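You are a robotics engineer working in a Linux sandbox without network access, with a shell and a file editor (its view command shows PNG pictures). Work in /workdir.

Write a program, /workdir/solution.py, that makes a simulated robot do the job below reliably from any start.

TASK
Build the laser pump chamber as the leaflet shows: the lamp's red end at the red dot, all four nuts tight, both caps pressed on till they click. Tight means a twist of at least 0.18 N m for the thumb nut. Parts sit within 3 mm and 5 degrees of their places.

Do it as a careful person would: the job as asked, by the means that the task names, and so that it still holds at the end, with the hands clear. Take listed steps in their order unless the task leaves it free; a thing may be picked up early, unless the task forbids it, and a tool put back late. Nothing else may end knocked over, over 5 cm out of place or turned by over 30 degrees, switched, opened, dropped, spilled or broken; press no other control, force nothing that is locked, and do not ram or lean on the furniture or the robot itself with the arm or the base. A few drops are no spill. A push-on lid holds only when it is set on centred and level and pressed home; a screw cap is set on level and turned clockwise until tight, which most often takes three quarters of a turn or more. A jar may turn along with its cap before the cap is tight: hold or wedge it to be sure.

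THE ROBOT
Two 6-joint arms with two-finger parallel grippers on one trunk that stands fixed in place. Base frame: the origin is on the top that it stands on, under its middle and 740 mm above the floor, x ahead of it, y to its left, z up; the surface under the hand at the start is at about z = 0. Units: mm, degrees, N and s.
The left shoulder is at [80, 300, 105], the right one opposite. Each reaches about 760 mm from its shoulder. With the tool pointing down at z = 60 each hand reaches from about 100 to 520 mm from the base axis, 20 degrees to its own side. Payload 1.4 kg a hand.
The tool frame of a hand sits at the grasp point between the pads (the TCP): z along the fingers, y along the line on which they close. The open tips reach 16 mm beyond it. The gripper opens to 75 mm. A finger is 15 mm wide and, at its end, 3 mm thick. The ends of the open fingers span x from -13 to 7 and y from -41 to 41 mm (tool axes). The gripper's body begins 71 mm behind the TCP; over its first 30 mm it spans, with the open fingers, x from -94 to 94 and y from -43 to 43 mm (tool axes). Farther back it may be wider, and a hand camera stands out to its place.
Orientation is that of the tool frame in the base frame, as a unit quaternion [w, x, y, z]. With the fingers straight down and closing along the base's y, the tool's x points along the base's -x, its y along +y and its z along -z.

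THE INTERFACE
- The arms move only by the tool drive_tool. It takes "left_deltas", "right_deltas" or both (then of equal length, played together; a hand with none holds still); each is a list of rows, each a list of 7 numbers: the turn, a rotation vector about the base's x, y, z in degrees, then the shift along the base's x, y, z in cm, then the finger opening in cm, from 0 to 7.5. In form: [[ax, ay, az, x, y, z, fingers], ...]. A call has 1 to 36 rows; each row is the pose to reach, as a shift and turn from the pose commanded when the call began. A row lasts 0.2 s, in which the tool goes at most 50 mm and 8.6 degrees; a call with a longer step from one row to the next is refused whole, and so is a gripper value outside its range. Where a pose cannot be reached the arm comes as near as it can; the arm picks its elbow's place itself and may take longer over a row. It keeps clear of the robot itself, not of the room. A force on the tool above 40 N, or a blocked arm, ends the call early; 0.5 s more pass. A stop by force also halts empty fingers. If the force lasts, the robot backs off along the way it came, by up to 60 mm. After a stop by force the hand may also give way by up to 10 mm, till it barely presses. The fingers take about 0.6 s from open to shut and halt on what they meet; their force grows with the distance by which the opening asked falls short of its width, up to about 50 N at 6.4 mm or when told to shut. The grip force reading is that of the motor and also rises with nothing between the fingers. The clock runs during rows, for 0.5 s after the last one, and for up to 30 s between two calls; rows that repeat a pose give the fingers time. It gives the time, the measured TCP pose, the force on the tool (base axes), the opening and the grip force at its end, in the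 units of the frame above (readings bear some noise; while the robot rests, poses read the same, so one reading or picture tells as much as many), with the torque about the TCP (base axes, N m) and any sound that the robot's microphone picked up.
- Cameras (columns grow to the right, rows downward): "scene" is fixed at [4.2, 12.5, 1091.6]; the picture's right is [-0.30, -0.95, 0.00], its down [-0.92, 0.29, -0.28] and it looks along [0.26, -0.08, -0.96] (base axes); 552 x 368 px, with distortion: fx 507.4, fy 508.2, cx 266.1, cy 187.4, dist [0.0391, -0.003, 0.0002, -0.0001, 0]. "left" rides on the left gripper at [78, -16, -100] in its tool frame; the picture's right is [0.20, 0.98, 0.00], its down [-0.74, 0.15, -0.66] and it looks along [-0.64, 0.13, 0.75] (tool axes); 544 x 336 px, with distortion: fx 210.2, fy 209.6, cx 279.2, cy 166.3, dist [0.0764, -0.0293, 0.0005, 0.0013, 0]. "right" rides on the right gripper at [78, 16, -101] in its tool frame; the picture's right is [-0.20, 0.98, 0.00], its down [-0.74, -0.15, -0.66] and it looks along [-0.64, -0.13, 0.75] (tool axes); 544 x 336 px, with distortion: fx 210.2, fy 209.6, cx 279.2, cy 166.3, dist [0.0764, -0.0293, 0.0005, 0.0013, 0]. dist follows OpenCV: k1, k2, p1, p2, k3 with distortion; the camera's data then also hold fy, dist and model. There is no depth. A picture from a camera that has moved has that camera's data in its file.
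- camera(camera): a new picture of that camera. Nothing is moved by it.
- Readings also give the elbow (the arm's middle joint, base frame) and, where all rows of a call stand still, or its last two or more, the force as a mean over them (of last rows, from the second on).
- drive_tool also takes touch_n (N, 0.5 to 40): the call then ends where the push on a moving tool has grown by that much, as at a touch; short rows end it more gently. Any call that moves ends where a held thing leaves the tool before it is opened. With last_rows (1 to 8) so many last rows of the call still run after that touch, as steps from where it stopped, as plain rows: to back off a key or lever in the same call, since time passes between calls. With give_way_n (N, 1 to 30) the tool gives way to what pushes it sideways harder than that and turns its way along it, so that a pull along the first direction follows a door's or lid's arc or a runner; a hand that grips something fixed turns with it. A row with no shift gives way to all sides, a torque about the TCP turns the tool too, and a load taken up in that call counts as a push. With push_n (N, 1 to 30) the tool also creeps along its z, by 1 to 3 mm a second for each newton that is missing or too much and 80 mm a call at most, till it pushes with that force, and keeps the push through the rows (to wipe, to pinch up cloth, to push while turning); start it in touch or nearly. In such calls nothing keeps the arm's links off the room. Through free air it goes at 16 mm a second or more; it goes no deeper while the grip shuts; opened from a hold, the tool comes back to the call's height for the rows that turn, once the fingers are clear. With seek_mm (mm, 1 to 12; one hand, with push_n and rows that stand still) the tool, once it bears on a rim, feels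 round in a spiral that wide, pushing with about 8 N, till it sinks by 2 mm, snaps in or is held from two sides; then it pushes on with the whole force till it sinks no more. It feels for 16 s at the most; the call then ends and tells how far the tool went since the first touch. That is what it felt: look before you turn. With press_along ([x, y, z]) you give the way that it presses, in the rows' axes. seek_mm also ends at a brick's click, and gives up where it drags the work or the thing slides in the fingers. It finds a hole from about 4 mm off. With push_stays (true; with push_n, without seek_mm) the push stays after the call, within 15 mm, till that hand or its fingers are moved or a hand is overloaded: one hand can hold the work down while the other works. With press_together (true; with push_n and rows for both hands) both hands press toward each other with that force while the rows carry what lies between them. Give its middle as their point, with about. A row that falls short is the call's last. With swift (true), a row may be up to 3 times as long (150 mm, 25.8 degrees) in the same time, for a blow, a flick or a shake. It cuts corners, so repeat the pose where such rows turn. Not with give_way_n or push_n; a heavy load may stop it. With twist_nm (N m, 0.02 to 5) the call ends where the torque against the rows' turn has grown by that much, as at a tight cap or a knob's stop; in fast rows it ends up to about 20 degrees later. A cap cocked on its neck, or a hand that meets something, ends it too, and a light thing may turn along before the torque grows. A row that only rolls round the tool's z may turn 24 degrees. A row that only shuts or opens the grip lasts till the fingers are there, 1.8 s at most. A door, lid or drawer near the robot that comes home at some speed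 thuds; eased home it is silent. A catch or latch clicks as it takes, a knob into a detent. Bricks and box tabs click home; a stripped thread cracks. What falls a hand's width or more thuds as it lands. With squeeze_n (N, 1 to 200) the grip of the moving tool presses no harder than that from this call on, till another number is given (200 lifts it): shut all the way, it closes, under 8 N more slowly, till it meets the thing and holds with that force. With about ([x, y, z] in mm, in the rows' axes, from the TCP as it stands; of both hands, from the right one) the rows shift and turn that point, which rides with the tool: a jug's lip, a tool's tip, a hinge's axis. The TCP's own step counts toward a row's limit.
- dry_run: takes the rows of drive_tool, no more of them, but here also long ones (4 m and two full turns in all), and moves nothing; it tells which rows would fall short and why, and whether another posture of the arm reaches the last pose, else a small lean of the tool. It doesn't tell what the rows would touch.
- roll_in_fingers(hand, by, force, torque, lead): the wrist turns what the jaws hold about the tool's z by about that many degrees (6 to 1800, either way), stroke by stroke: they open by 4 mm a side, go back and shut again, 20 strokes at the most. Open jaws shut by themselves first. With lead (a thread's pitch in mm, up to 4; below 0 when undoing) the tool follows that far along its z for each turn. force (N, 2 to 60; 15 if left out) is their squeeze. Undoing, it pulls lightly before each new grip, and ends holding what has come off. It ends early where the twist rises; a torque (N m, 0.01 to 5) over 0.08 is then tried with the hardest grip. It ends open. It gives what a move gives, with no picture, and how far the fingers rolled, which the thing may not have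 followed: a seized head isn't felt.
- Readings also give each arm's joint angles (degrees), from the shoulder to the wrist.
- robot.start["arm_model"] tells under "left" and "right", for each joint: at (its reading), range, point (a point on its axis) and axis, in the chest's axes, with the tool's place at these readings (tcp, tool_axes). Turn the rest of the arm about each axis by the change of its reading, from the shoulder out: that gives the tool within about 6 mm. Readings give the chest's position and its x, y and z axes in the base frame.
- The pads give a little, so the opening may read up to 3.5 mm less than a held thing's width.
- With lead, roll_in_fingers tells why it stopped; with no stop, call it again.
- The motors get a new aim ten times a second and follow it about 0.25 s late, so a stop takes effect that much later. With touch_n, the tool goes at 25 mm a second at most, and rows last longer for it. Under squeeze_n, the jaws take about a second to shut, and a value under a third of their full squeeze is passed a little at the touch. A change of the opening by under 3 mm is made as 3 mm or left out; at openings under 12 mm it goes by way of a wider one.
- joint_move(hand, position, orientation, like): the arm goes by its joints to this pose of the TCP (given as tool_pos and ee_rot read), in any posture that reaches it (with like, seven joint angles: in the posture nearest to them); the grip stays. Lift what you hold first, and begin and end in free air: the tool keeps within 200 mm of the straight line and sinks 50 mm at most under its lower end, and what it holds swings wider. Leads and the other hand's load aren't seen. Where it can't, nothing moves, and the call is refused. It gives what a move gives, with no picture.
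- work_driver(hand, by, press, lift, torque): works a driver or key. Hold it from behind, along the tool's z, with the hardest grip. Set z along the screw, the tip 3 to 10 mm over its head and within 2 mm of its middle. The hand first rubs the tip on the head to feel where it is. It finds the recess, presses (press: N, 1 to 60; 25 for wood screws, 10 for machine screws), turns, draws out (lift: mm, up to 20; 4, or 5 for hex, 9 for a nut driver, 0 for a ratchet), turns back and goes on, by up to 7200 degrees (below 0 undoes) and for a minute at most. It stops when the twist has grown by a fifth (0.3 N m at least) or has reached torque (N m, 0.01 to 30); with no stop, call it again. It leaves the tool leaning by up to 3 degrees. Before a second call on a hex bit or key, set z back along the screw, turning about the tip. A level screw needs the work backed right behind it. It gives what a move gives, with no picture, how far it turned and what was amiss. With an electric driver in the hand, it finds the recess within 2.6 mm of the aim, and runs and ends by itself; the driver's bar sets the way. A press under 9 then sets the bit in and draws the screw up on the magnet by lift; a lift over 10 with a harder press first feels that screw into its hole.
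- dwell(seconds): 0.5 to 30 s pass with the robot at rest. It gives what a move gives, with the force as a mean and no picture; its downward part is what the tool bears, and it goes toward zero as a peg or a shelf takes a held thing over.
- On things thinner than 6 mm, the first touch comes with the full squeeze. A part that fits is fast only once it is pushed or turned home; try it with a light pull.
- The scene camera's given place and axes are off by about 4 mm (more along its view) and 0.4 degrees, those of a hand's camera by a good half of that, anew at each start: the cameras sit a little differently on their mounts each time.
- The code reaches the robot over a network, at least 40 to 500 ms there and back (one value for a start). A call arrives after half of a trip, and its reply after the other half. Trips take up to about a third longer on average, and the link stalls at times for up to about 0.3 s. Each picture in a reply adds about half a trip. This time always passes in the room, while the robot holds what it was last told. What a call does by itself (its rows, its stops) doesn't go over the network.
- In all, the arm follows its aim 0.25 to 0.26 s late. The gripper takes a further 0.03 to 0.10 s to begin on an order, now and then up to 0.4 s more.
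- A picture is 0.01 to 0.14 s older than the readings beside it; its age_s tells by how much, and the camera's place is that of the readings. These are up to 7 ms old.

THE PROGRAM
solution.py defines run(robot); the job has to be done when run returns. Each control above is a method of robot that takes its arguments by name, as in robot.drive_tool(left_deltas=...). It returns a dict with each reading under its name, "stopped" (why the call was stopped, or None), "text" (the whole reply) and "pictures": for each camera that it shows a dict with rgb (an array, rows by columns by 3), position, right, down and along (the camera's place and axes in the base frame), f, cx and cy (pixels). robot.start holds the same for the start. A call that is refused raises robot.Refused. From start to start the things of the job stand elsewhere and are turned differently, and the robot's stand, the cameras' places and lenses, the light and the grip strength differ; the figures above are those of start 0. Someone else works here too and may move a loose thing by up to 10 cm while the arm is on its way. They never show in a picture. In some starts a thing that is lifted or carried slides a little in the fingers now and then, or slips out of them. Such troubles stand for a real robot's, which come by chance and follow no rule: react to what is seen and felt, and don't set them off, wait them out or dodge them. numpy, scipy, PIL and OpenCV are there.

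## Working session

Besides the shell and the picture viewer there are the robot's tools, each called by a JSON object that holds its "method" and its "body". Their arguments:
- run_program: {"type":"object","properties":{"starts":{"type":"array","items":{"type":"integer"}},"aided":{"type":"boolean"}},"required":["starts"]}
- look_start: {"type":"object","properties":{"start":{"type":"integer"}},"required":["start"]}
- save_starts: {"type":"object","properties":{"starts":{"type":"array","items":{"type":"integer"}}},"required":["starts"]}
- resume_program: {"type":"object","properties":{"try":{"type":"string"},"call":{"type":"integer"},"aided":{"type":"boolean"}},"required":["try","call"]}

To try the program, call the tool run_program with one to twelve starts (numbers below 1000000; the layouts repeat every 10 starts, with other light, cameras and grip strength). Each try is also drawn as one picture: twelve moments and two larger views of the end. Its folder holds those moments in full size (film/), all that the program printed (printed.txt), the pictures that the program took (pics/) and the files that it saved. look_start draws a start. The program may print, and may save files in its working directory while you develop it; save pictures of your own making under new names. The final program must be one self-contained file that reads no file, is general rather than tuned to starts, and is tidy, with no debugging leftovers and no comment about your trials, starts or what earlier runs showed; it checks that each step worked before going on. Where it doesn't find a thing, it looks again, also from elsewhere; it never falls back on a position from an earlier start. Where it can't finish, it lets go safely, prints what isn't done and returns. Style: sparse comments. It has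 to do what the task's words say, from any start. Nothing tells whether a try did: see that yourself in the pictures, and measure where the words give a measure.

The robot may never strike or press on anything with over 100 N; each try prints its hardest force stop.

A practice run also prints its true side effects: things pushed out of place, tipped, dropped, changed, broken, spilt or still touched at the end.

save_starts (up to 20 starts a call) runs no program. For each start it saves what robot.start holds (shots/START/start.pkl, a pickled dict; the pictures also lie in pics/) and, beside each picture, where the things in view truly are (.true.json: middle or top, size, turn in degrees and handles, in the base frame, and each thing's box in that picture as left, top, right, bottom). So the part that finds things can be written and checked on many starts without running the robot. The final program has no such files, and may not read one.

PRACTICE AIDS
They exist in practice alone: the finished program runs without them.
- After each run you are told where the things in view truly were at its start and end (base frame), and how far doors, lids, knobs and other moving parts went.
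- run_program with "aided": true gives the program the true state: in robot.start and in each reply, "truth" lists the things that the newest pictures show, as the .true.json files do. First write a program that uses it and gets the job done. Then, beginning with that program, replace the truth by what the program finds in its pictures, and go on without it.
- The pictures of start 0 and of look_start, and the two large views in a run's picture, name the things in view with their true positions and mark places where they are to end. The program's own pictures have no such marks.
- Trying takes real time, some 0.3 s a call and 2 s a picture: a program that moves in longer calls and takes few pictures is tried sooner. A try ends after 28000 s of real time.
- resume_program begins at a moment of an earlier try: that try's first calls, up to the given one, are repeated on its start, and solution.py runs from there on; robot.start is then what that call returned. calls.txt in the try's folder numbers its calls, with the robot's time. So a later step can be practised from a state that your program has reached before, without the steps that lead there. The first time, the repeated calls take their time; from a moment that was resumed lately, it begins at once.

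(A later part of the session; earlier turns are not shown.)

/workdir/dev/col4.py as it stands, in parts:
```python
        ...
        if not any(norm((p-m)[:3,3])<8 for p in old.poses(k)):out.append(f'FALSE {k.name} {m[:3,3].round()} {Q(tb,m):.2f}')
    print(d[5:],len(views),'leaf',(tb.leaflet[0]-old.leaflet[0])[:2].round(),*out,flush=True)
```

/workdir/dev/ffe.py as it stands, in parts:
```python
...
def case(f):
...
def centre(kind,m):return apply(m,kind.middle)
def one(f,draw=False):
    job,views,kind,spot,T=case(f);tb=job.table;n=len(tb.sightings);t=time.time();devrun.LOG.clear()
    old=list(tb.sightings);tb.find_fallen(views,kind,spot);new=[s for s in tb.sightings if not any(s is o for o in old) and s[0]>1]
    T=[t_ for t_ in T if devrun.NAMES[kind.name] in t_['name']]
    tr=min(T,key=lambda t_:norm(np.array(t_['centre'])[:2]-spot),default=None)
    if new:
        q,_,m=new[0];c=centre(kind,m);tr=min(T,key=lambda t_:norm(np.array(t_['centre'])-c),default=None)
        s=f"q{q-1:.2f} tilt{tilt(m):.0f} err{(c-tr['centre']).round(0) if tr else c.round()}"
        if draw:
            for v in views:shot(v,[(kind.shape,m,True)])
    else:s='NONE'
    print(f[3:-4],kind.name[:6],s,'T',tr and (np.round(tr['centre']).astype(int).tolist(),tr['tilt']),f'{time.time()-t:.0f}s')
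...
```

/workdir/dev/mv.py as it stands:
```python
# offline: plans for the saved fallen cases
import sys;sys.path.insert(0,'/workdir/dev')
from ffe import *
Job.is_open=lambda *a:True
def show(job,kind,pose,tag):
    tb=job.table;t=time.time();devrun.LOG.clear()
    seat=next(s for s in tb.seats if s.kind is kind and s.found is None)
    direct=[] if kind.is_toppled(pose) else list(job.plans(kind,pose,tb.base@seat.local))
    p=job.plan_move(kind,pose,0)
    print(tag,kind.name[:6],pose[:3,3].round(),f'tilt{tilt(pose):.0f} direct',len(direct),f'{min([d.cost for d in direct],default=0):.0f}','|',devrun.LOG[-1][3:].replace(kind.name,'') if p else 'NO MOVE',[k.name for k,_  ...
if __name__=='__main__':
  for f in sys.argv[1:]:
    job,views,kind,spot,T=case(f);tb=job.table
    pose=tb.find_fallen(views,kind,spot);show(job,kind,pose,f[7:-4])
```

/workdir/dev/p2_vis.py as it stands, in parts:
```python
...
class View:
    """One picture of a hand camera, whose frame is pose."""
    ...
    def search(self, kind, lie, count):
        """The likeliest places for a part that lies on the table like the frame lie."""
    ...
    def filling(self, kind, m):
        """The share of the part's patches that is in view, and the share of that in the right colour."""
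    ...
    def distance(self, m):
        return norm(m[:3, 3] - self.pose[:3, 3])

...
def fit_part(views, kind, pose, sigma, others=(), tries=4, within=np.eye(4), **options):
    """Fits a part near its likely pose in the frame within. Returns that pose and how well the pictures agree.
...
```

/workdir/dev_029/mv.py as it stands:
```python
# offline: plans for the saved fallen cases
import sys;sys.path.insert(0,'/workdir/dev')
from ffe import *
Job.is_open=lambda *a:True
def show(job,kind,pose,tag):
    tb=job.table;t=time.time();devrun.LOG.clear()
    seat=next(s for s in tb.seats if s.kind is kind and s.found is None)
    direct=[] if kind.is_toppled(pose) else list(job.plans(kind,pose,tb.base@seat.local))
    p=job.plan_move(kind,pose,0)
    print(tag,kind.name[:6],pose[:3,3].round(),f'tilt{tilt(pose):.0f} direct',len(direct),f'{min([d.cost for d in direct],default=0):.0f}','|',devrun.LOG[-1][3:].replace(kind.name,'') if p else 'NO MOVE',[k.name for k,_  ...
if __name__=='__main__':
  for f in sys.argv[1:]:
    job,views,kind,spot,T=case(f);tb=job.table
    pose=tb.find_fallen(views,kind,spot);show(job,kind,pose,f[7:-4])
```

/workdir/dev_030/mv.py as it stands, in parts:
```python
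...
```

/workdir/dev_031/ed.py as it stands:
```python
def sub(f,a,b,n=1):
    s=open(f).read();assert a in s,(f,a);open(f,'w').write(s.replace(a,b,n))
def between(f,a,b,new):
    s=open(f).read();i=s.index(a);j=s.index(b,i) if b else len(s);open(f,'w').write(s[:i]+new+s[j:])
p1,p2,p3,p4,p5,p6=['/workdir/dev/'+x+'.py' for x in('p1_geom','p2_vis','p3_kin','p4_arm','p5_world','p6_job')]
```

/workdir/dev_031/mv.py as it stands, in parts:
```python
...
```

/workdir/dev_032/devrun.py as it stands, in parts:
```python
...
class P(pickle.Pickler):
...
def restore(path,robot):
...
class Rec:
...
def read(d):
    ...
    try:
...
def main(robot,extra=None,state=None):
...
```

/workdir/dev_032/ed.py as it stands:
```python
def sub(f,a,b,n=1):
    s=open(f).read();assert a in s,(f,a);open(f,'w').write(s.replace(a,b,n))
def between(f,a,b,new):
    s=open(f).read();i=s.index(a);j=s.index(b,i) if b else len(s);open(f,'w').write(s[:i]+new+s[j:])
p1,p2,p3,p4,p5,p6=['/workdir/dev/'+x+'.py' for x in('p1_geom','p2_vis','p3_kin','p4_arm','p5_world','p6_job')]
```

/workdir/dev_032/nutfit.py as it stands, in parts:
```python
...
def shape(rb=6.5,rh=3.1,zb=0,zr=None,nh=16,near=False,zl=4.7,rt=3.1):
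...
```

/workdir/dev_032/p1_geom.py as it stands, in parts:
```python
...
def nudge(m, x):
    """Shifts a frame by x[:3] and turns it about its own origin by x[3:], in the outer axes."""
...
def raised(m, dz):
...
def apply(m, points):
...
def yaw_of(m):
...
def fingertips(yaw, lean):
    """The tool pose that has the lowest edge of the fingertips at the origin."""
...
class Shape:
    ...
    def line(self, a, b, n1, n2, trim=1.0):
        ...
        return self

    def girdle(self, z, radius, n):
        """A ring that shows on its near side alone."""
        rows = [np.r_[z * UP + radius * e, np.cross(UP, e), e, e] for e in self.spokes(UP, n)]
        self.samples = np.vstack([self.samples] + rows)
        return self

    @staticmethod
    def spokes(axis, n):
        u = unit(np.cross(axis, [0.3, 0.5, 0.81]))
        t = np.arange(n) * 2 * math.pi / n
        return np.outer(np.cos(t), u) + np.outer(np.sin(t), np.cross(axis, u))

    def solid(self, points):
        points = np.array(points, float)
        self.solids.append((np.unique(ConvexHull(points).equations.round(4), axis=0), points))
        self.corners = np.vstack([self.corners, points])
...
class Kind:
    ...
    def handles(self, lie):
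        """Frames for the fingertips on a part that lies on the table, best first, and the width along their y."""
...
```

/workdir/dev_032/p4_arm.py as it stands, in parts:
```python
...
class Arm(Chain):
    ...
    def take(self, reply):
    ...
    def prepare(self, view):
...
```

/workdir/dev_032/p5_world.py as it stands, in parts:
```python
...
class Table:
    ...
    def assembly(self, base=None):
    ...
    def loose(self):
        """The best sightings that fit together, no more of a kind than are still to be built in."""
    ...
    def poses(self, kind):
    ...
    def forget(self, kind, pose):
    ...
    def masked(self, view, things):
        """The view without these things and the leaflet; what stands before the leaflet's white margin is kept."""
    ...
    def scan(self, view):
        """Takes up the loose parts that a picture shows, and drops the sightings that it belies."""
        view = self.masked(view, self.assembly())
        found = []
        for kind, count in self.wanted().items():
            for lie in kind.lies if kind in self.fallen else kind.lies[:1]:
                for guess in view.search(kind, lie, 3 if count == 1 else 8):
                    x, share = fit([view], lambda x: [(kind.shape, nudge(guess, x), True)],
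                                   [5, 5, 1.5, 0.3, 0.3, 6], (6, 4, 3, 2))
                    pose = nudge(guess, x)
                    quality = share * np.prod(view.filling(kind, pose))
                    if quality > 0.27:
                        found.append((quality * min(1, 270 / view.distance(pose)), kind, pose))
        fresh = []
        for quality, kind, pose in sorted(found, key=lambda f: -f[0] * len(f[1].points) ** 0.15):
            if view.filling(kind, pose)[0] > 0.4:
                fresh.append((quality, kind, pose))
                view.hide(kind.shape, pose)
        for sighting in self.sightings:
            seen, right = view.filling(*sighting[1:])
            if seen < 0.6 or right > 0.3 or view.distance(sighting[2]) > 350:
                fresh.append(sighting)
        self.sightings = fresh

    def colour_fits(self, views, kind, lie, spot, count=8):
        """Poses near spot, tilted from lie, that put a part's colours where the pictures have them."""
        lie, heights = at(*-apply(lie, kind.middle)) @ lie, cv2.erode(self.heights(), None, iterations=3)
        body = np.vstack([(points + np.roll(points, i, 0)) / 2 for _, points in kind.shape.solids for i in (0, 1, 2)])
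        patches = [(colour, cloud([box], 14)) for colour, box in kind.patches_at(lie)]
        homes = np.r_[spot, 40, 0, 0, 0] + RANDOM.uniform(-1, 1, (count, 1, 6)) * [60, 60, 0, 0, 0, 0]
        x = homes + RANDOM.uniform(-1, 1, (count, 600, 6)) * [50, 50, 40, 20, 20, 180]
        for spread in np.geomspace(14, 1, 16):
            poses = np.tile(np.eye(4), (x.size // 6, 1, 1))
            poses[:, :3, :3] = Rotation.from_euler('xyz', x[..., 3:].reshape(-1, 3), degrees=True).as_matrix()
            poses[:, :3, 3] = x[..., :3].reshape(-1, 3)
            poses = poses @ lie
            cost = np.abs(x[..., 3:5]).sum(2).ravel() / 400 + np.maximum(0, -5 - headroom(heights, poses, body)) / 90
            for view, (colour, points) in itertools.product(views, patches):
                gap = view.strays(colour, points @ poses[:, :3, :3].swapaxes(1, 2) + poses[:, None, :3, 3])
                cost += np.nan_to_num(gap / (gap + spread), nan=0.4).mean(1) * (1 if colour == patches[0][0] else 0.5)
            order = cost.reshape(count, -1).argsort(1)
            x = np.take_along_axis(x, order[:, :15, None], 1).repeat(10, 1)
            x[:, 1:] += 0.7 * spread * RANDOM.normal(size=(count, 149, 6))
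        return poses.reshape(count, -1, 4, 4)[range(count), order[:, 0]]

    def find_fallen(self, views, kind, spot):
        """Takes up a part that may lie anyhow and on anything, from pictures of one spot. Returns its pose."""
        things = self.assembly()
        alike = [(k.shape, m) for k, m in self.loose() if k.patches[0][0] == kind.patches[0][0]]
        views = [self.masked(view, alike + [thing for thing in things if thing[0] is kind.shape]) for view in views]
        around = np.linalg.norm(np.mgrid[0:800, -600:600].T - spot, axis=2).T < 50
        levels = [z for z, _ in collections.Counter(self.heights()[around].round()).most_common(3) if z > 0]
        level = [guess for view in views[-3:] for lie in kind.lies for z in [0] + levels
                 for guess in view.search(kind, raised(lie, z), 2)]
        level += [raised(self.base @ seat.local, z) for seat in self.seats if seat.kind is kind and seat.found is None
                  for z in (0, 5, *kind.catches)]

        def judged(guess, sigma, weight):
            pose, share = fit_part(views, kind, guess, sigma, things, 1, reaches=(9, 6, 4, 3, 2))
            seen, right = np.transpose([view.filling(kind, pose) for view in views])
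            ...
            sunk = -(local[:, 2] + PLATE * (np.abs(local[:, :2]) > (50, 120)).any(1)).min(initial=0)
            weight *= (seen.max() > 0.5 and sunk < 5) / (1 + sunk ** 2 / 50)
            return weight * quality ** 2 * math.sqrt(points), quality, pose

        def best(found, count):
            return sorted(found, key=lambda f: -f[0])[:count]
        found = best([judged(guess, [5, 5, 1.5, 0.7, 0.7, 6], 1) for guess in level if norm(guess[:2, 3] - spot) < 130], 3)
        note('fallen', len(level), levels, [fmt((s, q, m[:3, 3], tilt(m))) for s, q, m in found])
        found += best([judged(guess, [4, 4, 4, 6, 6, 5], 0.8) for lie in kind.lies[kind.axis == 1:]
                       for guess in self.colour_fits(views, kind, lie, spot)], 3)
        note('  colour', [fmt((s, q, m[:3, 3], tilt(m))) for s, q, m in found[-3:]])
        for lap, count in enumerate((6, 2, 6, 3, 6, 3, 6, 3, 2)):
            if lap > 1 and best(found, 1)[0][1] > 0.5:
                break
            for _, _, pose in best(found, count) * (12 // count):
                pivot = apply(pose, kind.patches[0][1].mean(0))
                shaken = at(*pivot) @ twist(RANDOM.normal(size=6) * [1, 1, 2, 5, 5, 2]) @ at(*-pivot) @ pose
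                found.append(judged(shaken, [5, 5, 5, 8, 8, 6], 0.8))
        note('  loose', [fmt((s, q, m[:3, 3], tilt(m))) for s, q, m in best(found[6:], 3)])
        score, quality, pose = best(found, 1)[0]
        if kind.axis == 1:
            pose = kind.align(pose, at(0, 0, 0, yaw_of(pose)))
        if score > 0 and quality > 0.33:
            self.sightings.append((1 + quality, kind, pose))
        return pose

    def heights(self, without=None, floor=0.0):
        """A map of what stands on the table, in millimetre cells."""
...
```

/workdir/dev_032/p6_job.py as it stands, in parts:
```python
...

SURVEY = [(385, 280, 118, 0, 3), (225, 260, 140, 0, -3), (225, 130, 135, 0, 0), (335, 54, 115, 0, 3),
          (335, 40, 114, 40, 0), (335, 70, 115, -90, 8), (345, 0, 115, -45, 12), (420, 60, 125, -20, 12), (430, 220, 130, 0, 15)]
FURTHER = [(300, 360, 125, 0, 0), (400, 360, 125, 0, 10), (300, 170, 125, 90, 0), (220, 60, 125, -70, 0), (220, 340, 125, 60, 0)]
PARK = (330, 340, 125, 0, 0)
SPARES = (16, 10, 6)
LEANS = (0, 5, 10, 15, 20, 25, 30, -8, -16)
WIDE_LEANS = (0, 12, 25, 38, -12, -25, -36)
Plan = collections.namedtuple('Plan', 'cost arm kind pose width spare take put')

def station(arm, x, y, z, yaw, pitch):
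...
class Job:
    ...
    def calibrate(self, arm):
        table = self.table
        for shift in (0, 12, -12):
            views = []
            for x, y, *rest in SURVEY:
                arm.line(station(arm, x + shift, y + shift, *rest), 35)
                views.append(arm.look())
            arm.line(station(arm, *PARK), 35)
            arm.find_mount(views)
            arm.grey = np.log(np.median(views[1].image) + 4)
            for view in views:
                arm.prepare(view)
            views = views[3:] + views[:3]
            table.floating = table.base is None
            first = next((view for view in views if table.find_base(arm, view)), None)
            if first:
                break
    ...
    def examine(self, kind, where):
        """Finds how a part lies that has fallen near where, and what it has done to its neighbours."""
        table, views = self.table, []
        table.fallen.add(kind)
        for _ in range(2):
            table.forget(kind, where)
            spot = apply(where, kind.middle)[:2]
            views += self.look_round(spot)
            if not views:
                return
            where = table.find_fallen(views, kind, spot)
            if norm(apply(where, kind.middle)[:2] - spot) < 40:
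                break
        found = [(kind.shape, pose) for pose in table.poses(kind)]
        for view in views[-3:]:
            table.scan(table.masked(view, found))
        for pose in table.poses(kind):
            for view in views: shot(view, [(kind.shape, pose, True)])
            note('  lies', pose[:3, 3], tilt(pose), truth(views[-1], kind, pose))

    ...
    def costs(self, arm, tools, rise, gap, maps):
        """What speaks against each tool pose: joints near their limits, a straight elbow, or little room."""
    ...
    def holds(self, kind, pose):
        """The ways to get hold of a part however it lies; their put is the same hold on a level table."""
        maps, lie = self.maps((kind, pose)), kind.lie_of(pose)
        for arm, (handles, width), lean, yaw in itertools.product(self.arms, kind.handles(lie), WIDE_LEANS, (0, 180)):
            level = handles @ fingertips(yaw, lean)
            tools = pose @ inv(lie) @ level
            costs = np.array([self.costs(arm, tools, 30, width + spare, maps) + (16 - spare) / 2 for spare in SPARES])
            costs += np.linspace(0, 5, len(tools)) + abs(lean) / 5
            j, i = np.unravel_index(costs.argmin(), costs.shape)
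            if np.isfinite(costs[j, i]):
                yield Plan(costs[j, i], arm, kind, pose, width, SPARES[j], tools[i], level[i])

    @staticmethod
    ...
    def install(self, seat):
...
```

```bash
cd /workdir && sed -i 's/,flush=True//' dev/col4.py; export OMP_NUM_THREADS=1; time (ls -d runs/03[012]_* | xargs -P2 -n4 python3 dev/col4.py 2>&1 | sort | cut -c1-200)
```

```text
030_start77 18 leaf [0. 0.] s 0.80>0.91 s 0.75>0.78 c 0.61>0.59 c 0.49>0.47
030_start78 24 leaf [0. 0.] s 0.81>0.73 s 0.76>0.88 c 0.71>0.48 c 0.68>0.63 MISS lamp 0.37
030_start80 18 leaf [0. 0.] s 0.84>0.90 c 0.57>0.54 c 0.52>0.48 s 0.48>0.67
030_start81 18 leaf [0. 0.] s 0.72>0.88 c 0.66>0.63 c 0.58>0.55 s 0.57>0.88
030_start82 18 leaf [0. 2.] s 0.70>0.64 c 0.55>0.49 s 0.54>0.81 c 0.45>0.42
030_start83 18 leaf [ 0. -2.] s 0.85>0.89 s 0.71>0.83 c 0.58>0.53 c 0.58>0.62
030_start84 18 leaf [0. 0.] s 0.79>0.87 s 0.70>0.79 c 0.58>0.56 c 0.47>0.47
030_start85 18 leaf [ 0. -2.] s 0.80>0.89 s 0.69>0.81 c 0.67>0.64 c 0.60>0.54
030_start86 18 leaf [-3. -4.] s 0.80>0.88 c 0.71>0.67 s 0.69>0.70 c 0.55>0.51
030_start87 18 leaf [ 0. -1.] s 0.84>0.92 s 0.80>0.77 c 0.59>0.49 c 0.49>0.44
030_start88 18 leaf [ 0. -2.] s 0.81>0.89 s 0.75>0.76 c 0.64>0.58 c 0.52>0.48
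030_start89 24 leaf [0. 2.] s 0.84>0.88 s 0.80>0.85 c 0.68>0.82 c 0.66>0.57 MISS lamp 0.39
031_start100 18 leaf [ 0. -2.] s 0.83>0.90 s 0.64>0.69 c 0.60>0.58 c 0.55>0.53 MISS laser rod 0.45 FALSE laser rod [340. 281.  17.] 0.37
031_start85 18 leaf [0. 0.] s 0.81>0.89 c 0.70>0.63 s 0.67>0.81 c 0.61>0.56
031_start90 18 leaf [0. 2.] s 0.80>0.89 s 0.61>0.63 c 0.57>0.56 c 0.56>0.55
031_start91 18 leaf [ 0. -2.] s 0.86>0.93 s 0.76>0.93 c 0.74>0.69 c 0.65>0.60
031_start92 18 leaf [0. 0.] s 0.63>0.70 c 0.58>0.47 s 0.49>0.83 c 0.46>0.42
031_start93 24 leaf [ 0. -2.] s 0.89>0.86 s 0.87>0.91 c 0.71>0.59 MISS lamp 0.58 c 0.37>0.57
031_start94 18 leaf [-3. -2.] s 0.84>0.89 s 0.70>0.80 c 0.58>0.54 c 0.46>0.43
031_start95 18 leaf [ 0. -2.] s 0.78>0.89 c 0.74>0.71 s 0.72>0.82 c 0.52>0.56
031_start96 18 leaf [ 0. -2.] s 0.78>0.87 s 0.62>0.79 c 0.58>0.55 c 0.52>0.49
031_start97 18 leaf [ 0. -2.] s 0.77>0.93 s 0.70>0.77 c 0.59>0.54 c 0.50>0.46
031_start98 18 leaf [0. 0.] s 0.84>0.89 s 0.75>0.77 c 0.63>0.59 c 0.52>0.49
031_start99 24 leaf [-3. -3.] s 0.78>0.79 s 0.77>0.83 c 0.53>0.47 c 0.44>0.65 MISS lamp 0.36
032_start101 18 leaf [0. 0.] s 0.76>0.87 c 0.57>0.50 s 0.56>0.88 c 0.51>0.45
032_start102 18 leaf [0. 0.] s 0.62>0.66 s 0.61>0.86 c 0.54>0.50 c 0.49>0.47
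032_start103 24 leaf [-3. -2.] s 0.84>0.80 s 0.80>0.50 c 0.56>0.49 c 0.55>0.45
032_start104 18 leaf [0. 0.] s 0.81>0.86 s 0.71>0.80 c 0.63>0.59 c 0.48>0.47
032_start105 18 leaf [0. 0.] s 0.75>0.88 MISS laser rod 0.61 c 0.56>0.52 s 0.55>0.78 c 0.45>0.40 FALSE laser rod [317. 222.  15.] 0.35
032_start106 18 leaf [ 0. -2.] s 0.76>0.86 s 0.73>0.85 c 0.64>0.63 c 0.52>0.51
032_start107 18 leaf [0. 0.] s 0.78>0.85 s 0.63>0.68 c 0.50>0.47 c 0.41>0.41
032_start108 18 leaf [ 0. -2.] s 0.73>0.81 s 0.59>0.64 c 0.53>0.48 c 0.40>0.37
032_start109 37 leaf [-3.  2.] s 0.84>0.83 s 0.76>0.87 c 0.62>0.55 MISS lamp 0.35 c 0.33>0.78
032_start110 18 leaf [0. 2.] s 0.80>0.87 c 0.49>0.44 s 0.49>0.57 c 0.44>0.41
032_start111 18 leaf [0. 0.] s 0.85>0.88 s 0.77>0.95 c 0.75>0.72 c 0.66>0.65
032_start112 18 leaf [0. 0.] s 0.65>0.66 s 0.60>0.82 c 0.55>0.60 c 0.48>0.45
real	2m55.427s
user	5m16.003s
sys	0m1.765s
```

```bash
cd /workdir && cat > dev/col5.py <<'EOF'
# why tubes are missed in the survey
import sys,glob;sys.path.insert(0,'/workdir/dev')
from ffe import *
import pickle
def load(d):
    states=sorted(int(f.split('_')[-1][:-4]) for f in glob.glob(d+'/state_*.pkl'))
    job=devrun.restore(f'{d}/state_{states[0]}.pkl',None)
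    f=open(d+'/log.pkl','rb');st=pickle.load(f);last=st;views=[]
    for i in range(states[0]):
        name,k,o=pickle.load(f)
        if name=='drive_tool':last=o
        if name!='camera':continue
        arm=job.arms[k['camera']=='left']
        arm.kind=None;arm.q=np.array(last[arm.side+'_joint angles'])[arm.joints];arm.take(last)
        v=View(o['pictures'][arm.side]);v.q,v.gap=arm.q,arm.gap;arm.prepare(v);views.append(v)
    return job,views
if __name__=='__main__':
  for d in sys.argv[2:]:
    job,views=load(d);tb=job.table;kind=globals()[sys.argv[1]];m=tb.poses(kind)[0]
    print(d,m[:3,3].round(),round(yaw_of(m)))
    for i,v in enumerate(views):
        v=tb.masked(v,tb.assembly());seen,right=v.filling(kind,m)
        if seen<.3 or v.distance(m)>330:continue
        p,share=fit_part([v],kind,m,[5,5,1.5,.3,.3,6]);seen,right=v.filling(kind,p)
        R=[]
        for guess in v.search(kind,kind.lies[0],3):
            x,sh=fit([v],lambda x:[(kind.shape,nudge(guess,x),True)],[5,5,1.5,.3,.3,6],(6,4,3,2));q=nudge(guess,x)
            R.append((round(sh*np.prod(v.filling(kind,q)),2),(inv(p)@q)[:2,3].round().tolist()))
        print('  ',i,f'dist {v.distance(m):.0f} share {share:.2f} seen {seen:.2f} right {right:.2f} q {share*seen*right:.2f}',(inv(m)@p)[:2,3].round(),'| search',fmt(max(R,default='none')))
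EOF
export OMP_NUM_THREADS=1; python3 dev/col5.py LAMP runs/032_start109 runs/031_start93 runs/030_start78 runs/031_start99 & python3 dev/col5.py ROD runs/031_start100 runs/032_start105 > /tmp/o2; wait; cat /tmp/o2
```

```text
runs/032_start109 [299. 276.  17.] 5
   10 dist 268 share 0.52 seen 0.37 right 0.62 q 0.12 [ 1. -1.] | search (0.00 [63.0, 2.0])
   11 dist 310 share 0.50 seen 0.51 right 0.93 q 0.24 [ 5. -1.] | search (0.00 [2.0, -2.0])
   12 dist 313 share 0.73 seen 0.67 right 0.74 q 0.36 [4. 2.] | search (0.14 [-41.0, -12.0])
   23 dist 230 share 0.63 seen 1.00 right 0.85 q 0.53 [-0. -2.] | search (0.34 [-3.0, -0.0])
   29 dist 232 share 0.64 seen 1.00 right 0.85 q 0.54 [-0. -2.] | search (0.35 [-3.0, -0.0])
   31 dist 278 share 0.69 seen 1.00 right 0.85 q 0.58 [ 1. -0.] | search (0.00 [2.0, 142.0])
runs/031_start93 [283. 285.  17.] 16
   10 dist 259 share 0.57 seen 0.28 right 0.68 q 0.11 [-1. -1.] | search none
   11 dist 305 share 0.69 seen 0.67 right 0.94 q 0.44 [ 2. -1.] | search (0.24 [3.0, 1.0])
   12 dist 313 share 0.74 seen 0.67 right 0.76 q 0.37 [2. 1.] | search (0.14 [-43.0, -14.0])
   23 dist 224 share 0.67 seen 1.00 right 0.86 q 0.58 [0. 1.] | search (0.58 [-0.0, 0.0])
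runs/030_start78 [299. 283.  17.] -12
   10 dist 268 share 0.59 seen 0.67 right 0.68 q 0.27 [1. 1.] | search (0.00 [65.0, -1.0])
   11 dist 307 share 0.54 seen 0.79 right 0.65 q 0.27 [1. 1.] | search (0.26 [5.0, -1.0])
   12 dist 314 share 0.77 seen 0.67 right 0.76 q 0.39 [3. 4.] | search (0.25 [-6.0, -1.0])
   23 dist 229 share 0.49 seen 1.00 right 0.71 q 0.35 [-1.  1.] | search (0.35 [0.0, 0.0])
runs/031_start99 [301. 277.  16.] 5
   10 dist 276 share 0.52 seen 0.40 right 0.61 q 0.13 [2. 1.] | search (0.00 [61.0, 0.0])
   11 dist 316 share 0.47 seen 0.38 right 0.63 q 0.11 [3. 2.] | search (0.00 [69.0, 103.0])
   12 dist 314 share 0.72 seen 0.67 right 0.77 q 0.37 [2. 4.] | search (0.15 [-41.0, -13.0])
   23 dist 238 share 0.48 seen 1.00 right 0.75 q 0.36 [-0. -0.] | search (0.36 [-0.0, 0.0])
runs/031_start100 [337. 273.  20.] 158
   9 dist 205 share 0.61 seen 0.63 right 0.90 q 0.34 [-0. -1.] | search (0.34 [0.0, 0.0])
   10 dist 291 share 0.58 seen 0.67 right 0.83 q 0.32 [0. 0.] | search (0.32 [0.0, 0.0])
   12 dist 305 share 0.66 seen 1.00 right 0.77 q 0.51 [ 0. -2.] | search (0.43 [0.0, -7.0])
runs/032_start105 [313. 215.  19.] 153
   10 dist 277 share 0.61 seen 0.64 right 0.91 q 0.35 [-0. -0.] | search (0.24 [1.0, -0.0])
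   11 dist 292 share 0.66 seen 0.53 right 0.95 q 0.33 [-1. -2.] | search (0.32 [0.0, 0.0])
   12 dist 269 share 0.73 seen 1.00 right 0.84 q 0.62 [-0. -2.] | search (0.36 [-0.0, -6.0])
   13 dist 308 share 0.73 seen 0.54 right 0.90 q 0.35 [-0. -2.] | search (0.35 [-0.0, 1.0])
```

```bash
cd /workdir && cat > /tmp/e2.py <<'EOF'
exec(open('/workdir/dev/ed.py').read())
# tubes get a second, wider fit in the scan
between(p5,"                for guess in view.search(kind, lie, 3 if count == 1 else 8):","                    if quality > 0.27:",
"""                for guess in view.search(kind, lie, 3 if count == 1 else 8):
                    quality, pose = rated(kind, guess, 1)
                    if kind.axis == 1 and quality > 0.12:
                        quality, pose = rated(kind, pose, 5)
""")
sub(p5,"""        view = self.masked(view, self.assembly())
        found = []
""","""        view, found = self.masked(view, self.assembly()), []

        def rated(kind, guess, tries):
            pose, share = fit_part([view], kind, guess, [5, 5, 1.5, 0.3, 0.3, 6], tries=tries)
            return share * np.prod(view.filling(kind, pose)), pose
""")
# fallen parts
sub(p5,'''def find_fallen(self, views, kind, spot):
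        """Takes up a part that may lie anyhow and on anything, from pictures of one spot. Returns its pose."""
        things = self.assembly()
        alike = [(k.shape, m) for k, m in self.loose() if k.patches[0][0] == kind.patches[0][0]]
''','''def find_fallen(self, views, kind, where):
        """Takes up a part that may lie anyhow and on anything, near where it was last. Returns its pose."""
        things, spot = self.assembly(), apply(where, kind.middle)[:2]
        alike = [(k.shape, m) for k, m in self.loose() if k.patches[0][0] == kind.patches[0][0] and m is not where]
''')
sub(p5,'''        found += best([judged(guess, [4, 4, 4, 6, 6, 5], 0.8) for lie in kind.lies[kind.axis == 1:]
                       for guess in self.colour_fits(views, kind, lie, spot)], 3)
''','''        tilted = [guess for lie in kind.lies[kind.axis == 1:] for guess in self.colour_fits(views, kind, lie, spot)]
        found += best([judged(guess, [4, 4, 4, 6, 6, 5], 0.8) for guess in tilted + [where]], 3)
''')
sub(p5,"""            self.sightings.append((1 + quality, kind, pose))
        return pose""","""            self.forget(kind, pose)
            self.sightings.append((1 + quality, kind, pose))
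        return pose""")
sub(p6,"""        table.fallen.add(kind)
        for _ in range(2):
            table.forget(kind, where)
""","""        table.fallen.add(kind)
        table.forget(kind, where)
        for _ in range(2):
""")
sub(p6,"table.find_fallen(views, kind, spot)","table.find_fallen(views, kind, where)")
# steep holds
sub(p6,"WIDE_LEANS = (0, 12, 25, 38, -12, -25, -36)","WIDE_LEANS = (0, 12, 25, 38, 50, 62, 75, -12, -25, -36)")
sub(p6,'''"""The ways to get hold of a part however it lies; their put is the same hold on a level table."""''',
'''"""The ways to get hold of a part however it lies; their put has it on the table, as level as may be."""''')
sub(p6,"""            level = handles @ fingertips(yaw, lean)
            tools = pose @ inv(lie) @ level
""","""            tools = pose @ inv(lie) @ handles @ fingertips(yaw, lean)
""")
sub(p6,"""                yield Plan(costs[j, i], arm, kind, pose, width, SPARES[j], tools[i], level[i])
""","""                put = handles[i] @ fingertips(yaw, min(lean, 38))
                lowest = apply(put @ inv(tools[i]) @ pose, kind.shape.corners)[:, 2].min()
                yield Plan(costs[j, i], arm, kind, pose, width, SPARES[j], tools[i], raised(put, -lowest))
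""")
# a look from the parking place
between(p6,"SURVEY = [","FURTHER","""PARK = (330, 340, 125, 0, 0)
SURVEY = [(385, 280, 118, 0, 3), (225, 260, 140, 0, -3), (225, 130, 135, 0, 0), (335, 54, 115, 0, 3),
          (335, 40, 114, 40, 0), (335, 70, 115, -90, 8), (345, 0, 115, -45, 12), (420, 60, 125, -20, 12),
          (430, 220, 130, 0, 15), PARK]
""")
between(p6,"FURTHER = [","SPARES","""FURTHER = [(280, 360, 125, 0, 0), (400, 360, 125, 0, 10), (300, 170, 125, 90, 0), (220, 60, 125, -70, 0),
           (220, 340, 125, 60, 0)]
""")
sub(p6,"""            arm.line(station(arm, *PARK), 35)
            arm.find_mount""","""            arm.find_mount""")
sub('/workdir/dev/ffe.py',"tb.find_fallen(views,kind,spot)","tb.find_fallen(views,kind,spot if spot.ndim==2 else at(*spot,150)@at(*-kind.middle));spot=spot if spot.ndim==1 else centre(kind,spot)[:2]")
sub('/workdir/dev/mv.py',"tb.find_fallen(views,kind,spot)","tb.find_fallen(views,kind,spot if spot.ndim==2 else at(*spot,150)@at(*-kind.middle))")
EOF
python3 /tmp/e2.py; export OMP_NUM_THREADS=1; python3 dev/mv.py ff/032_104_199.pkl ff/032_104_206.pkl & python3 dev/mv.py  ff/032_110_348.pkl ff/032_110_379.pkl; wait; grep -n find_fallen dev/*.py | cut -c1-120
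```

```text
104_199 flat r [398.  -5.  35.] tilt53 direct 0 0 | plan  4.15 left 16 9.17 [0.0 -14.1 15.9] -6.24 -0.00 [410.0 330.0 38.1] 38.00 ['thumb nut'] 4s
104_206 flat r [398.  -5.  35.] tilt53 direct 0 0 | plan  4.15 left 16 8.71 [0.0 -14.1 15.9] -5.95 -0.00 [410.0 330.0 38.1] 38.00 ['thumb nut'] 4s
110_348 cover [397. -36.  41.] tilt61 direct 0 0 | plan  2.64 right 16 13.79 [-15.5 0.0 20.5] -5.48 -0.00 [410.0 -300.0 54.5] 38.00 ['thumb nut'] 5s
110_379 cover [387. -31.  44.] tilt69 direct 0 0 | plan  2.69 right 16 5.54 [-15.5 0.0 20.5] -5.46 -0.00 [410.0 -300.0 54.5] 38.00 [] 5s
dev/ffe.py:19:    old=list(tb.sightings);tb.find_fallen(views,kind,spot if spot.ndim==2 else at(*spot,150)@at(*-kind.mid
dev/grab.py:1:# replays runs and saves every find_fallen case to ff/
dev/grab.py:10:    orig=G['Table'].find_fallen
dev/grab.py:21:        G['Table'].find_fallen=ff
dev/grab2.py:1:# replays runs and saves every find_fallen case to ff/
dev/grab2.py:10:    orig=G['Table'].find_fallen
dev/grab2.py:21:        G['Table'].find_fallen=ff
dev/grab3.py:1:# grab3.py RUNDIR call call ... : saves these find_fallen cases (with the pose handed to examine)
dev/grab3.py:7:st,L=devrun.read(d);orig=G['Table'].find_fallen
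dev/grab3.py:18:    G['Table'].find_fallen=ff
dev/mv.py:14:    pose=tb.find_fallen(views,kind,spot if spot.ndim==2 else at(*spot,150)@at(*-kind.middle));show(job,kind
dev/nutcases.py:9:    pose=tb.find_fallen(views,kind,spot)
dev/p5_world.py:185:    def find_fallen(self, views, kind, where):
dev/p6_job.py:116:            where = table.find_fallen(views, kind, where)
```

```bash
cd /workdir && cat > /tmp/e3.py <<'EOF'
exec(open('/workdir/dev/ed.py').read())
sub(p5,"def colour_fits(self, views, kind, lie, spot, count=8):","""@staticmethod
    def colour_fits(views, kind, lie, spot, heights, count=8):""")
sub(p5,"cv2.erode(self.heights(), None, iterations=3)","cv2.erode(heights, None, iterations=3)")
sub(p5,"things, spot = self.assembly(), apply(where, kind.middle)[:2]","things, spot, heights = self.assembly(), apply(where, kind.middle)[:2], self.heights((kind, where))")
sub(p5,"collections.Counter(self.heights()[around].round())","collections.Counter(heights[around].round())")
sub(p5,"""        tilted = [guess for lie in kind.lies[kind.axis == 1:] for guess in self.colour_fits(views, kind, lie, spot)]
""","""        tilted = [guess for lie in kind.lies[kind.axis == 1:]
                  for guess in self.colour_fits(views, kind, lie, spot, heights)]
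""")
EOF
python3 /tmp/e3.py; cat > dev/x9.py <<'EOF'
# resume after a drop: examine, install that seat, stop
def patch(job):
    def build(self):
        seat=next(s for s in self.table.seats if not s.fast)
        self.examine(seat.kind,self.where)
        self.install(seat)
    Job.build=build
EOF
cat > dev/mkstate.py <<'EOF'
import sys;sys.path.insert(0,'/workdir/dev')
from ffe import *
for f in sys.argv[1:]:
    job,views,kind,spot,T=case(f);r,s,c=f[3:-4].split('_')
    job.where=at(*spot,120)@at(*-kind.middle)
    if hasattr(job,'_rs'):del job._rs
    job.robot=R=devrun.Rec.__new__(devrun.Rec)
    for a in job.arms:a.robot=R
    devrun.P(open(f'runs/{r}_start{s}/state_{c}.pkl','wb')).dump(job)
    print(f,[s.name for s in job.table.seats if not s.fast][:1],[a.kind for a in job.arms])
EOF
export OMP_NUM_THREADS=1; python3 dev/mkstate.py ff/032_104_199.pkl ff/032_110_348.pkl; cat sol.sh; sed -n '197,201p' runs/032_start104/calls.txt | cut -c1-100; cat dev/grab3.py
```

```text
ff/032_104_199.pkl ['flat reflector'] [None, None]
ff/032_110_348.pkl ['cover'] [None, None]
#!/bin/bash
# sol.sh [run call [extra]] : write the dev stub
cd /workdir
echo "import sys;sys.path.insert(0,'/workdir/dev')
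import devrun" > solution.py
if [ -z "$1" ]; then echo "def run(robot):devrun.main(robot)" >> solution.py
else echo "def run(robot):devrun.main(robot,${3:-None},('$1',$2))" >> solution.py; fi
197 426.9 s drive_tool
198 430.4 s drive_tool
199 430.7 s camera
200 445.4 s drive_tool
201 449.2 s drive_tool
# grab3.py RUNDIR call call ... : saves these find_fallen cases (with the pose handed to examine)
exec(open('/workdir/dev/sv.py').read())
import os,re
d=sys.argv[1];want=[int(a) for a in sys.argv[2:]]
devrun.load(d+'/extra.py' if os.path.exists(d+'/extra.py') else None);G=devrun.G
states=sorted(int(f.split('_')[-1][:-4]) for f in glob.glob(d+'/state_*.pkl'))
st,L=devrun.read(d);orig=G['Table'].find_fallen
for s in sorted({max(x for x in states if x<w) for w in want}):
    nxt=min([x for x in states if x>s],default=1e9);mine=[w for w in want if s<w<=nxt]
    R=devrun.Replay(d);R.L=R.L[s:];R.upto=max(mine)+1
    job=devrun.restore(f'{d}/state_{s}.pkl',R)
    def ff(self,views,kind,spot):
        n=devrun.N[0];T=[]
        for c in L[max(0,n-12):n][::-1]:
            if isinstance(c[2],dict):T+=[t for t in c[2].get('truth') or [] if t['name'] and not any(t['name']==u['name'] and np.linalg.norm(np.array(t['centre'])-u['centre'])<3 for u in T)]
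        if n in want:devrun.P(open(f'ff/{d[5:8]}_{d.split("start")[1]}_{n}.pkl','wb')).dump((job,views,kind,spot,T));print(d[5:],n,kind.name)
        return orig(self,views,kind,spot)
    G['Table'].find_fallen=ff
    try:job.work()
    except devrun.End:pass
```

```bash
cd /workdir && cat > solution.py <<'EOF'
import sys;sys.path.insert(0,'/workdir/dev')
import devrun
def run(robot):devrun.main(robot,'/workdir/dev/x9.py',('032_start104',199) if robot.start['clock']<500 else ('032_start110',348))
EOF
sed -n '348p' runs/032_start110/calls.txt
```

```text
348 668.1 s camera
```

{"method": "resume_program", "body": {"try": "032_start104", "call": 199, "aided": true}}

```text
start 104: the program ran to its end; ended at 561 s after 56 calls; force stops 0; side effects: none; picture: runs/033_start104/film.png
truly, at the start (base frame, mm): tube saddle middle [351.0, -218.0, 12.0], turned -78.0 degrees; tube clamp middle [353.0, -285.0, 9.0], turned -119.0 degrees; tube saddle middle [221.0, -204.0, 12.0], turned -102.0 degrees; tube clamp middle [339.0, -387.0, 9.0], turned -125.0 degrees; flat reflector middle [450.0, 139.0, 7.0], turned 15.0 degrees; arched reflector middle [450.0, 241.0, 15.0], turned 1.0 degrees; laser rod middle [315.0, 233.0, 20.0], turned -115.0 degrees; arc lamp middle [272.0, 253.0, 20.0], turned -115.0 degrees; chamber cover middle [463.0, -335.0, 13.0], turned -90.0 degrees; thumb nut middle [447.0, 7.0, 8.0], turned -75.0 degrees; thumb nut middle [490.0, -48.0, 8.0], turned -117.0 degrees; thumb nut middle [493.0, -95.0, 8.0], turned -80.0 degrees; thumb nut middle [465.0, -206.0, 8.0], turned -115.0 degrees; blue port cap middle [490.0, 15.0, 11.0], turned -76.0 degrees; orange port cap middle [436.0, 65.0, 11.0], turned -104.0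 degrees; tube rest middle [294.0, 242.0, 10.0], turned -115.0 degrees
truly, at the end (base frame, mm): tube saddle middle [333.0, 5.0, 32.0], turned 90.0 degrees; tube clamp middle [353.0, -285.0, 9.0], turned -119.0 degrees; tube saddle middle [332.0, -104.0, 32.0], turned -90.0 degrees; tube clamp middle [339.0, -387.0, 9.0], turned -125.0 degrees; flat reflector middle [333.0, -50.0, 27.0], turned -90.0 degrees; laser rod middle [315.0, 233.0, 20.0], turned -115.0 degrees; arc lamp middle [272.0, 253.0, 20.0], turned -115.0 degrees; chamber cover middle [463.0, -335.0, 13.0], turned -90.0 degrees; thumb nut middle [453.0, 5.0, 8.0], turned -70.0 degrees; thumb nut middle [490.0, -48.0, 8.0], turned -117.0 degrees; thumb nut middle [493.0, -95.0, 8.0], turned -80.0 degrees; thumb nut middle [465.0, -206.0, 8.0], turned -115.0 degrees; blue port cap middle [490.0, 15.0, 11.0], turned -76.0 degrees; orange port cap middle [436.0, 65.0, 11.0], turned -104.0 degrees; tube rest middle [294.0, 242.0, 10.0], turned -115.0 degrees; push knob middle [333.0, 500.0, 9.0], turned -90.0 degrees
Not done: laser rod, lamp, arched reflector, right clamp, left clamp, cover, far right thumb nut, blue cap, orange cap.
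```

{"method": "resume_program", "body": {"try": "032_start110", "call": 348, "aided": true}}

```text
start 110: the program ran to its end; ended at 786 s after 56 calls; force stops 0; side effects: none; picture: runs/034_start110/film.png
truly, at the start (base frame, mm): tube saddle middle [202.0, -166.0, 12.0], turned -84.0 degrees; tube clamp middle [298.0, -282.0, 9.0], turned -78.0 degrees; tube saddle middle [279.0, -215.0, 12.0], turned -84.0 degrees; tube clamp middle [265.0, -351.0, 9.0], turned -87.0 degrees; flat reflector middle [442.0, 209.0, 7.0], turned -14.0 degrees; arched reflector middle [441.0, 345.0, 15.0], turned -6.0 degrees; laser rod middle [331.0, 272.0, 20.0], turned -111.0 degrees; arc lamp middle [286.0, 289.0, 20.0], turned -111.0 degrees; chamber cover middle [449.0, -284.0, 13.0], turned -91.0 degrees; thumb nut middle [451.0, 44.0, 8.0], turned -65.0 degrees; thumb nut middle [485.0, -23.0, 8.0], turned -90.0 degrees; thumb nut middle [365.0, -160.0, 8.0], turned -78.0 degrees; thumb nut middle [422.0, -155.0, 8.0], turned -119.0 degrees; blue port cap middle [448.0, 90.0, 11.0], turned -98.0 degrees; orange port cap middle [443.0, 134.0, 11.0], turned -112.0 degrees; tube rest middle [309.0, 281.0, 10.0], turned -111.0 degrees
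truly, at the end (base frame, mm): tube saddle middle [332.0, -55.0, 32.0], turned -90.0 degrees; tube clamp middle [333.0, 54.0, 53.0], turned 90.0 degrees; flat reflector middle [333.0, 0.0, 27.0], turned -90.0 degrees; arched reflector middle [333.0, -1.0, 46.0], turned -90.0 degrees; laser rod middle [346.0, -1.0, 44.0], turned 90.0 degrees; arc lamp middle [320.0, -1.0, 44.0], turned -90.0 degrees; chamber cover middle [332.0, -1.0, 75.0], turned -90.0 degrees; thumb nut middle [451.0, 44.0, 8.0], turned -65.0 degrees; thumb nut middle [485.0, -23.0, 8.0], turned -90.0 degrees; thumb nut middle [365.0, -160.0, 8.0], turned -78.0 degrees; thumb nut middle [422.0, -155.0, 8.0], turned -119.0 degrees; blue port cap middle [448.0, 90.0, 11.0], turned -98.0 degrees; orange port cap middle [443.0, 134.0, 11.0], turned -112.0 degrees; tube rest middle [308.0, 281.0, 10.0], turned -111.0 degrees; push knob middle [333.0, 550.0, 9.0], turned -90.0 degrees; push knob middle [283.0, 550.0, 9.0], turned -90.0 degrees
Not done: far right thumb nut, blue cap, orange cap.
```

```bash
cd /workdir && export OMP_NUM_THREADS=1; python3 dev/mkstate.py ff/031_100_311.pkl ff/029_64_165.pkl ff/029_65_225.pkl ff/029_67_678.pkl ff/029_62_476.pkl; for p in "031_start100 311" "029_start64 165" "029_start65 225" "029_start67 678" "029_start62 476"; do set -- $p; sed -n "$2p" runs/$1/calls.txt; done; python3 dev/mv.py ff/031_100_311.pkl ff/029_64_165.pkl ff/029_65_225.pkl ff/029_67_678.pkl ff/029_62_476.pkl
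```

```text
ff/031_100_311.pkl ['far right thumb nut'] [None, None]
ff/029_64_165.pkl ['flat reflector'] [None, None]
ff/029_65_225.pkl ['arched reflector'] [None, None]
ff/029_67_678.pkl ['blue cap'] [None, None]
ff/029_62_476.pkl ['far right thumb nut'] [None, None]
311 634.7 s camera
165 358.7 s camera
225 410.6 s camera
678 1472.1 s camera
476 919.5 s camera
100_311 thumb  [435.  28.  15.] tilt180 direct 0 0 | plan  5.13 left 16 37.80 [4.9 -8.5 -5.5] -120.00 90.00 [470.0 240.0 24.6] 47.00 ['thumb nut'] 5s
64_165 flat r [433.  56.  23.] tilt157 direct 0 0 | plan  6.43 left 16 40.59 [0.0 -38.9 -6.5] -47.10 120.00 [470.0 360.0 76.5] 77.00 ['blue cap'] 2s
65_225 arched [399. 102.  29.] tilt180 direct 0 0 | plan  2.75 left 16 0.11 [0.0 -29.0 2.2] -6.38 -30.00 [410.0 300.0 28.2] 0.00 ['blue cap'] 3s
67_678 blue c [452. 139.  21.] tilt180 direct 0 0 | plan  5.95 left 16 0.43 [0.0 -0.0 -2.3] -60.00 -60.00 [260.0 180.0 21.0] 64.00 [] 7s
62_476 thumb  [454. -85.  14.] tilt180 direct 0 0 | plan  4.55 right 16 38.00 [0.0 9.9 -5.5] 90.00 90.00 [410.0 -330.0 24.6] 47.00 [] 6s
```

```bash
cd /workdir && cat > solution.py <<'EOF'
import sys;sys.path.insert(0,'/workdir/dev')
import devrun
S={634.7:('031_start100',311),358.7:('029_start64',165),410.6:('029_start65',225),1472.1:('029_start67',678),919.5:('029_start62',476)}
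def run(robot):devrun.main(robot,'/workdir/dev/x9.py',S[min(S,key=lambda t:abs(t-robot.start['clock']))])
EOF
```

```text
(no output)
```

{"method": "resume_program", "body": {"try": "029_start64", "call": 165, "aided": true}}

```text
start 64: the program ran to its end; ended at 500 s after 59 calls; force stops 0; side effects: none; picture: runs/035_start64/film.png
truly, at the start (base frame, mm): tube saddle middle [351.0, -218.0, 12.0], turned -78.0 degrees; tube clamp middle [353.0, -285.0, 9.0], turned -119.0 degrees; tube saddle middle [221.0, -204.0, 12.0], turned -102.0 degrees; tube clamp middle [339.0, -387.0, 9.0], turned -125.0 degrees; flat reflector middle [450.0, 139.0, 7.0], turned 15.0 degrees; arched reflector middle [450.0, 241.0, 15.0], turned 1.0 degrees; laser rod middle [315.0, 233.0, 20.0], turned -115.0 degrees; arc lamp middle [272.0, 253.0, 20.0], turned -115.0 degrees; chamber cover middle [463.0, -335.0, 13.0], turned -90.0 degrees; thumb nut middle [447.0, 7.0, 8.0], turned -75.0 degrees; thumb nut middle [490.0, -48.0, 8.0], turned -117.0 degrees; thumb nut middle [493.0, -95.0, 8.0], turned -80.0 degrees; thumb nut middle [465.0, -206.0, 8.0], turned -115.0 degrees; blue port cap middle [490.0, 15.0, 11.0], turned -76.0 degrees; orange port cap middle [436.0, 65.0, 11.0], turned -104.0 degrees; tube rest middle [294.0, 242.0, 10.0], turned -115.0 degrees
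truly, at the end (base frame, mm): tube saddle middle [332.0, 5.0, 32.0], turned -90.0 degrees; tube clamp middle [353.0, -285.0, 9.0], turned -119.0 degrees; tube saddle middle [333.0, -105.0, 32.0], turned -90.0 degrees; tube clamp middle [339.0, -387.0, 9.0], turned -125.0 degrees; flat reflector middle [333.0, -49.0, 27.0], turned -90.0 degrees; arched reflector middle [450.0, 241.0, 15.0], turned 1.0 degrees; laser rod middle [315.0, 233.0, 20.0], turned -115.0 degrees; arc lamp middle [272.0, 253.0, 20.0], turned -115.0 degrees; chamber cover middle [463.0, -335.0, 13.0], turned -90.0 degrees; thumb nut middle [441.0, 1.0, 8.0], turned -75.0 degrees; thumb nut middle [490.0, -48.0, 8.0], turned -117.0 degrees; thumb nut middle [493.0, -95.0, 8.0], turned -80.0 degrees; thumb nut middle [465.0, -206.0, 8.0], turned -115.0 degrees; blue port cap middle [490.0, 15.0, 11.0], turned -76.0 degrees; orange port cap middle [484.0, 143.0, 11.0], turned -103.0 degrees; tube rest middle [294.0, 242.0, 10.0], turned -115.0 degrees
Not done: laser rod, lamp, arched reflector, right clamp, left clamp, cover, far right thumb nut, blue cap, orange cap.
```

{"method": "resume_program", "body": {"try": "029_start65", "call": 225, "aided": true}}

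```text
start 65: the program ran to its end; ended at 581 s after 80 calls; force stops 0; side effects: none; picture: runs/036_start65/film.png
truly, at the start (base frame, mm): tube saddle middle [187.0, -206.0, 12.0], turned -98.0 degrees; tube clamp middle [242.0, -333.0, 9.0], turned -83.0 degrees; tube saddle middle [314.0, -238.0, 12.0], turned -65.0 degrees; tube clamp middle [318.0, -404.0, 9.0], turned -88.0 degrees; flat reflector middle [436.0, 147.0, 7.0], turned 0.0 degrees; arched reflector middle [517.0, 225.0, 15.0], turned -10.0 degrees; laser rod middle [313.0, 214.0, 20.0], turned -117.0 degrees; arc lamp middle [270.0, 235.0, 20.0], turned -117.0 degrees; chamber cover middle [451.0, -302.0, 13.0], turned -93.0 degrees; thumb nut middle [491.0, -91.0, 8.0], turned -106.0 degrees; thumb nut middle [462.0, -17.0, 8.0], turned -118.0 degrees; thumb nut middle [432.0, -95.0, 8.0], turned -75.0 degrees; thumb nut middle [440.0, -201.0, 8.0], turned -117.0 degrees; blue port cap middle [454.0, 69.0, 11.0], turned -120.0 degrees; orange port cap middle [503.0, 57.0, 11.0], turned -94.0 degrees; tube rest middle [292.0, 224.0, 10.0], turned -117.0 degrees
truly, at the end (base frame, mm): tube saddle middle [333.0, 5.0, 32.0], turned -90.0 degrees; tube clamp middle [242.0, -333.0, 9.0], turned -83.0 degrees; tube saddle middle [333.0, -103.0, 32.0], turned -90.0 degrees; tube clamp middle [318.0, -404.0, 9.0], turned -88.0 degrees; flat reflector middle [333.0, -49.0, 27.0], turned -90.0 degrees; arched reflector middle [332.0, -49.0, 46.0], turned -90.0 degrees; laser rod middle [345.0, -48.0, 44.0], turned 90.0 degrees; arc lamp middle [319.0, -44.0, 46.0], turned -90.0 degrees; chamber cover middle [451.0, -302.0, 13.0], turned -93.0 degrees; thumb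 nut middle [491.0, -91.0, 8.0], turned -106.0 degrees; thumb nut middle [462.0, -17.0, 8.0], turned -118.0 degrees; thumb nut middle [432.0, -95.0, 8.0], turned -75.0 degrees; thumb nut middle [440.0, -201.0, 8.0], turned -117.0 degrees; blue port cap middle [455.0, 67.0, 11.0], turned -120.0 degrees; orange port cap middle [503.0, 57.0, 11.0], turned -94.0 degrees; tube rest middle [291.0, 225.0, 10.0], turned -117.0 degrees
Not done: right clamp, left clamp, cover, far right thumb nut, blue cap, orange cap.
```

{"method": "resume_program", "body": {"try": "031_start100", "call": 311, "aided": true}}

```text
start 100: the program ran to its end; ended at 938 s after 106 calls; force stops 0; side effects: none; picture: runs/037_start100/film.png
truly, at the start (base frame, mm): tube saddle middle [202.0, -166.0, 12.0], turned -84.0 degrees; tube clamp middle [298.0, -282.0, 9.0], turned -78.0 degrees; tube saddle middle [279.0, -215.0, 12.0], turned -84.0 degrees; tube clamp middle [265.0, -351.0, 9.0], turned -87.0 degrees; flat reflector middle [442.0, 209.0, 7.0], turned -14.0 degrees; arched reflector middle [441.0, 345.0, 15.0], turned -6.0 degrees; laser rod middle [331.0, 272.0, 20.0], turned -111.0 degrees; arc lamp middle [286.0, 289.0, 20.0], turned -111.0 degrees; chamber cover middle [449.0, -284.0, 13.0], turned -91.0 degrees; thumb nut middle [451.0, 44.0, 8.0], turned -65.0 degrees; thumb nut middle [485.0, -23.0, 8.0], turned -90.0 degrees; thumb nut middle [365.0, -160.0, 8.0], turned -78.0 degrees; thumb nut middle [422.0, -155.0, 8.0], turned -119.0 degrees; blue port cap middle [448.0, 90.0, 11.0], turned -98.0 degrees; orange port cap middle [443.0, 134.0, 11.0], turned -112.0 degrees; tube rest middle [309.0, 281.0, 10.0], turned -111.0 degrees
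truly, at the end (base frame, mm): tube saddle middle [332.0, 55.0, 32.0], turned -90.0 degrees; laser rod middle [346.0, 0.0, 44.0], turned 90.0 degrees; arc lamp middle [320.0, 1.0, 44.0], turned -90.0 degrees; chamber cover middle [333.0, -1.0, 75.0], turned -90.0 degrees; thumb nut middle [452.0, 45.0, 8.0], turned -68.0 degrees; thumb nut middle [485.0, -23.0, 8.0], turned -90.0 degrees; thumb nut middle [369.0, -54.0, 77.0], turned 51.0 degrees; thumb nut middle [431.0, 28.0, 8.0], turned 44.0 degrees; blue port cap middle [448.0, 90.0, 11.0], turned -98.0 degrees; orange port cap middle [443.0, 134.0, 11.0], turned -112.0 degrees; tube rest middle [308.0, 281.0, 10.0], turned -111.0 degrees; push knob middle [333.0, 550.0, 9.0], turned -90.0 degrees; push knob middle [283.0, 550.0, 9.0], turned -90.0 degrees; push knob middle [383.0, 550.0, 9.0], turned -90.0 degrees; push knob middle [433.0, 550.0, 9.0], turned -90.0 degrees; relay middle [493.0, 550.0, 16.0], turned -90.0 degrees
Not done: near left thumb nut, far left thumb nut, near right thumb nut, blue cap, orange cap.
```

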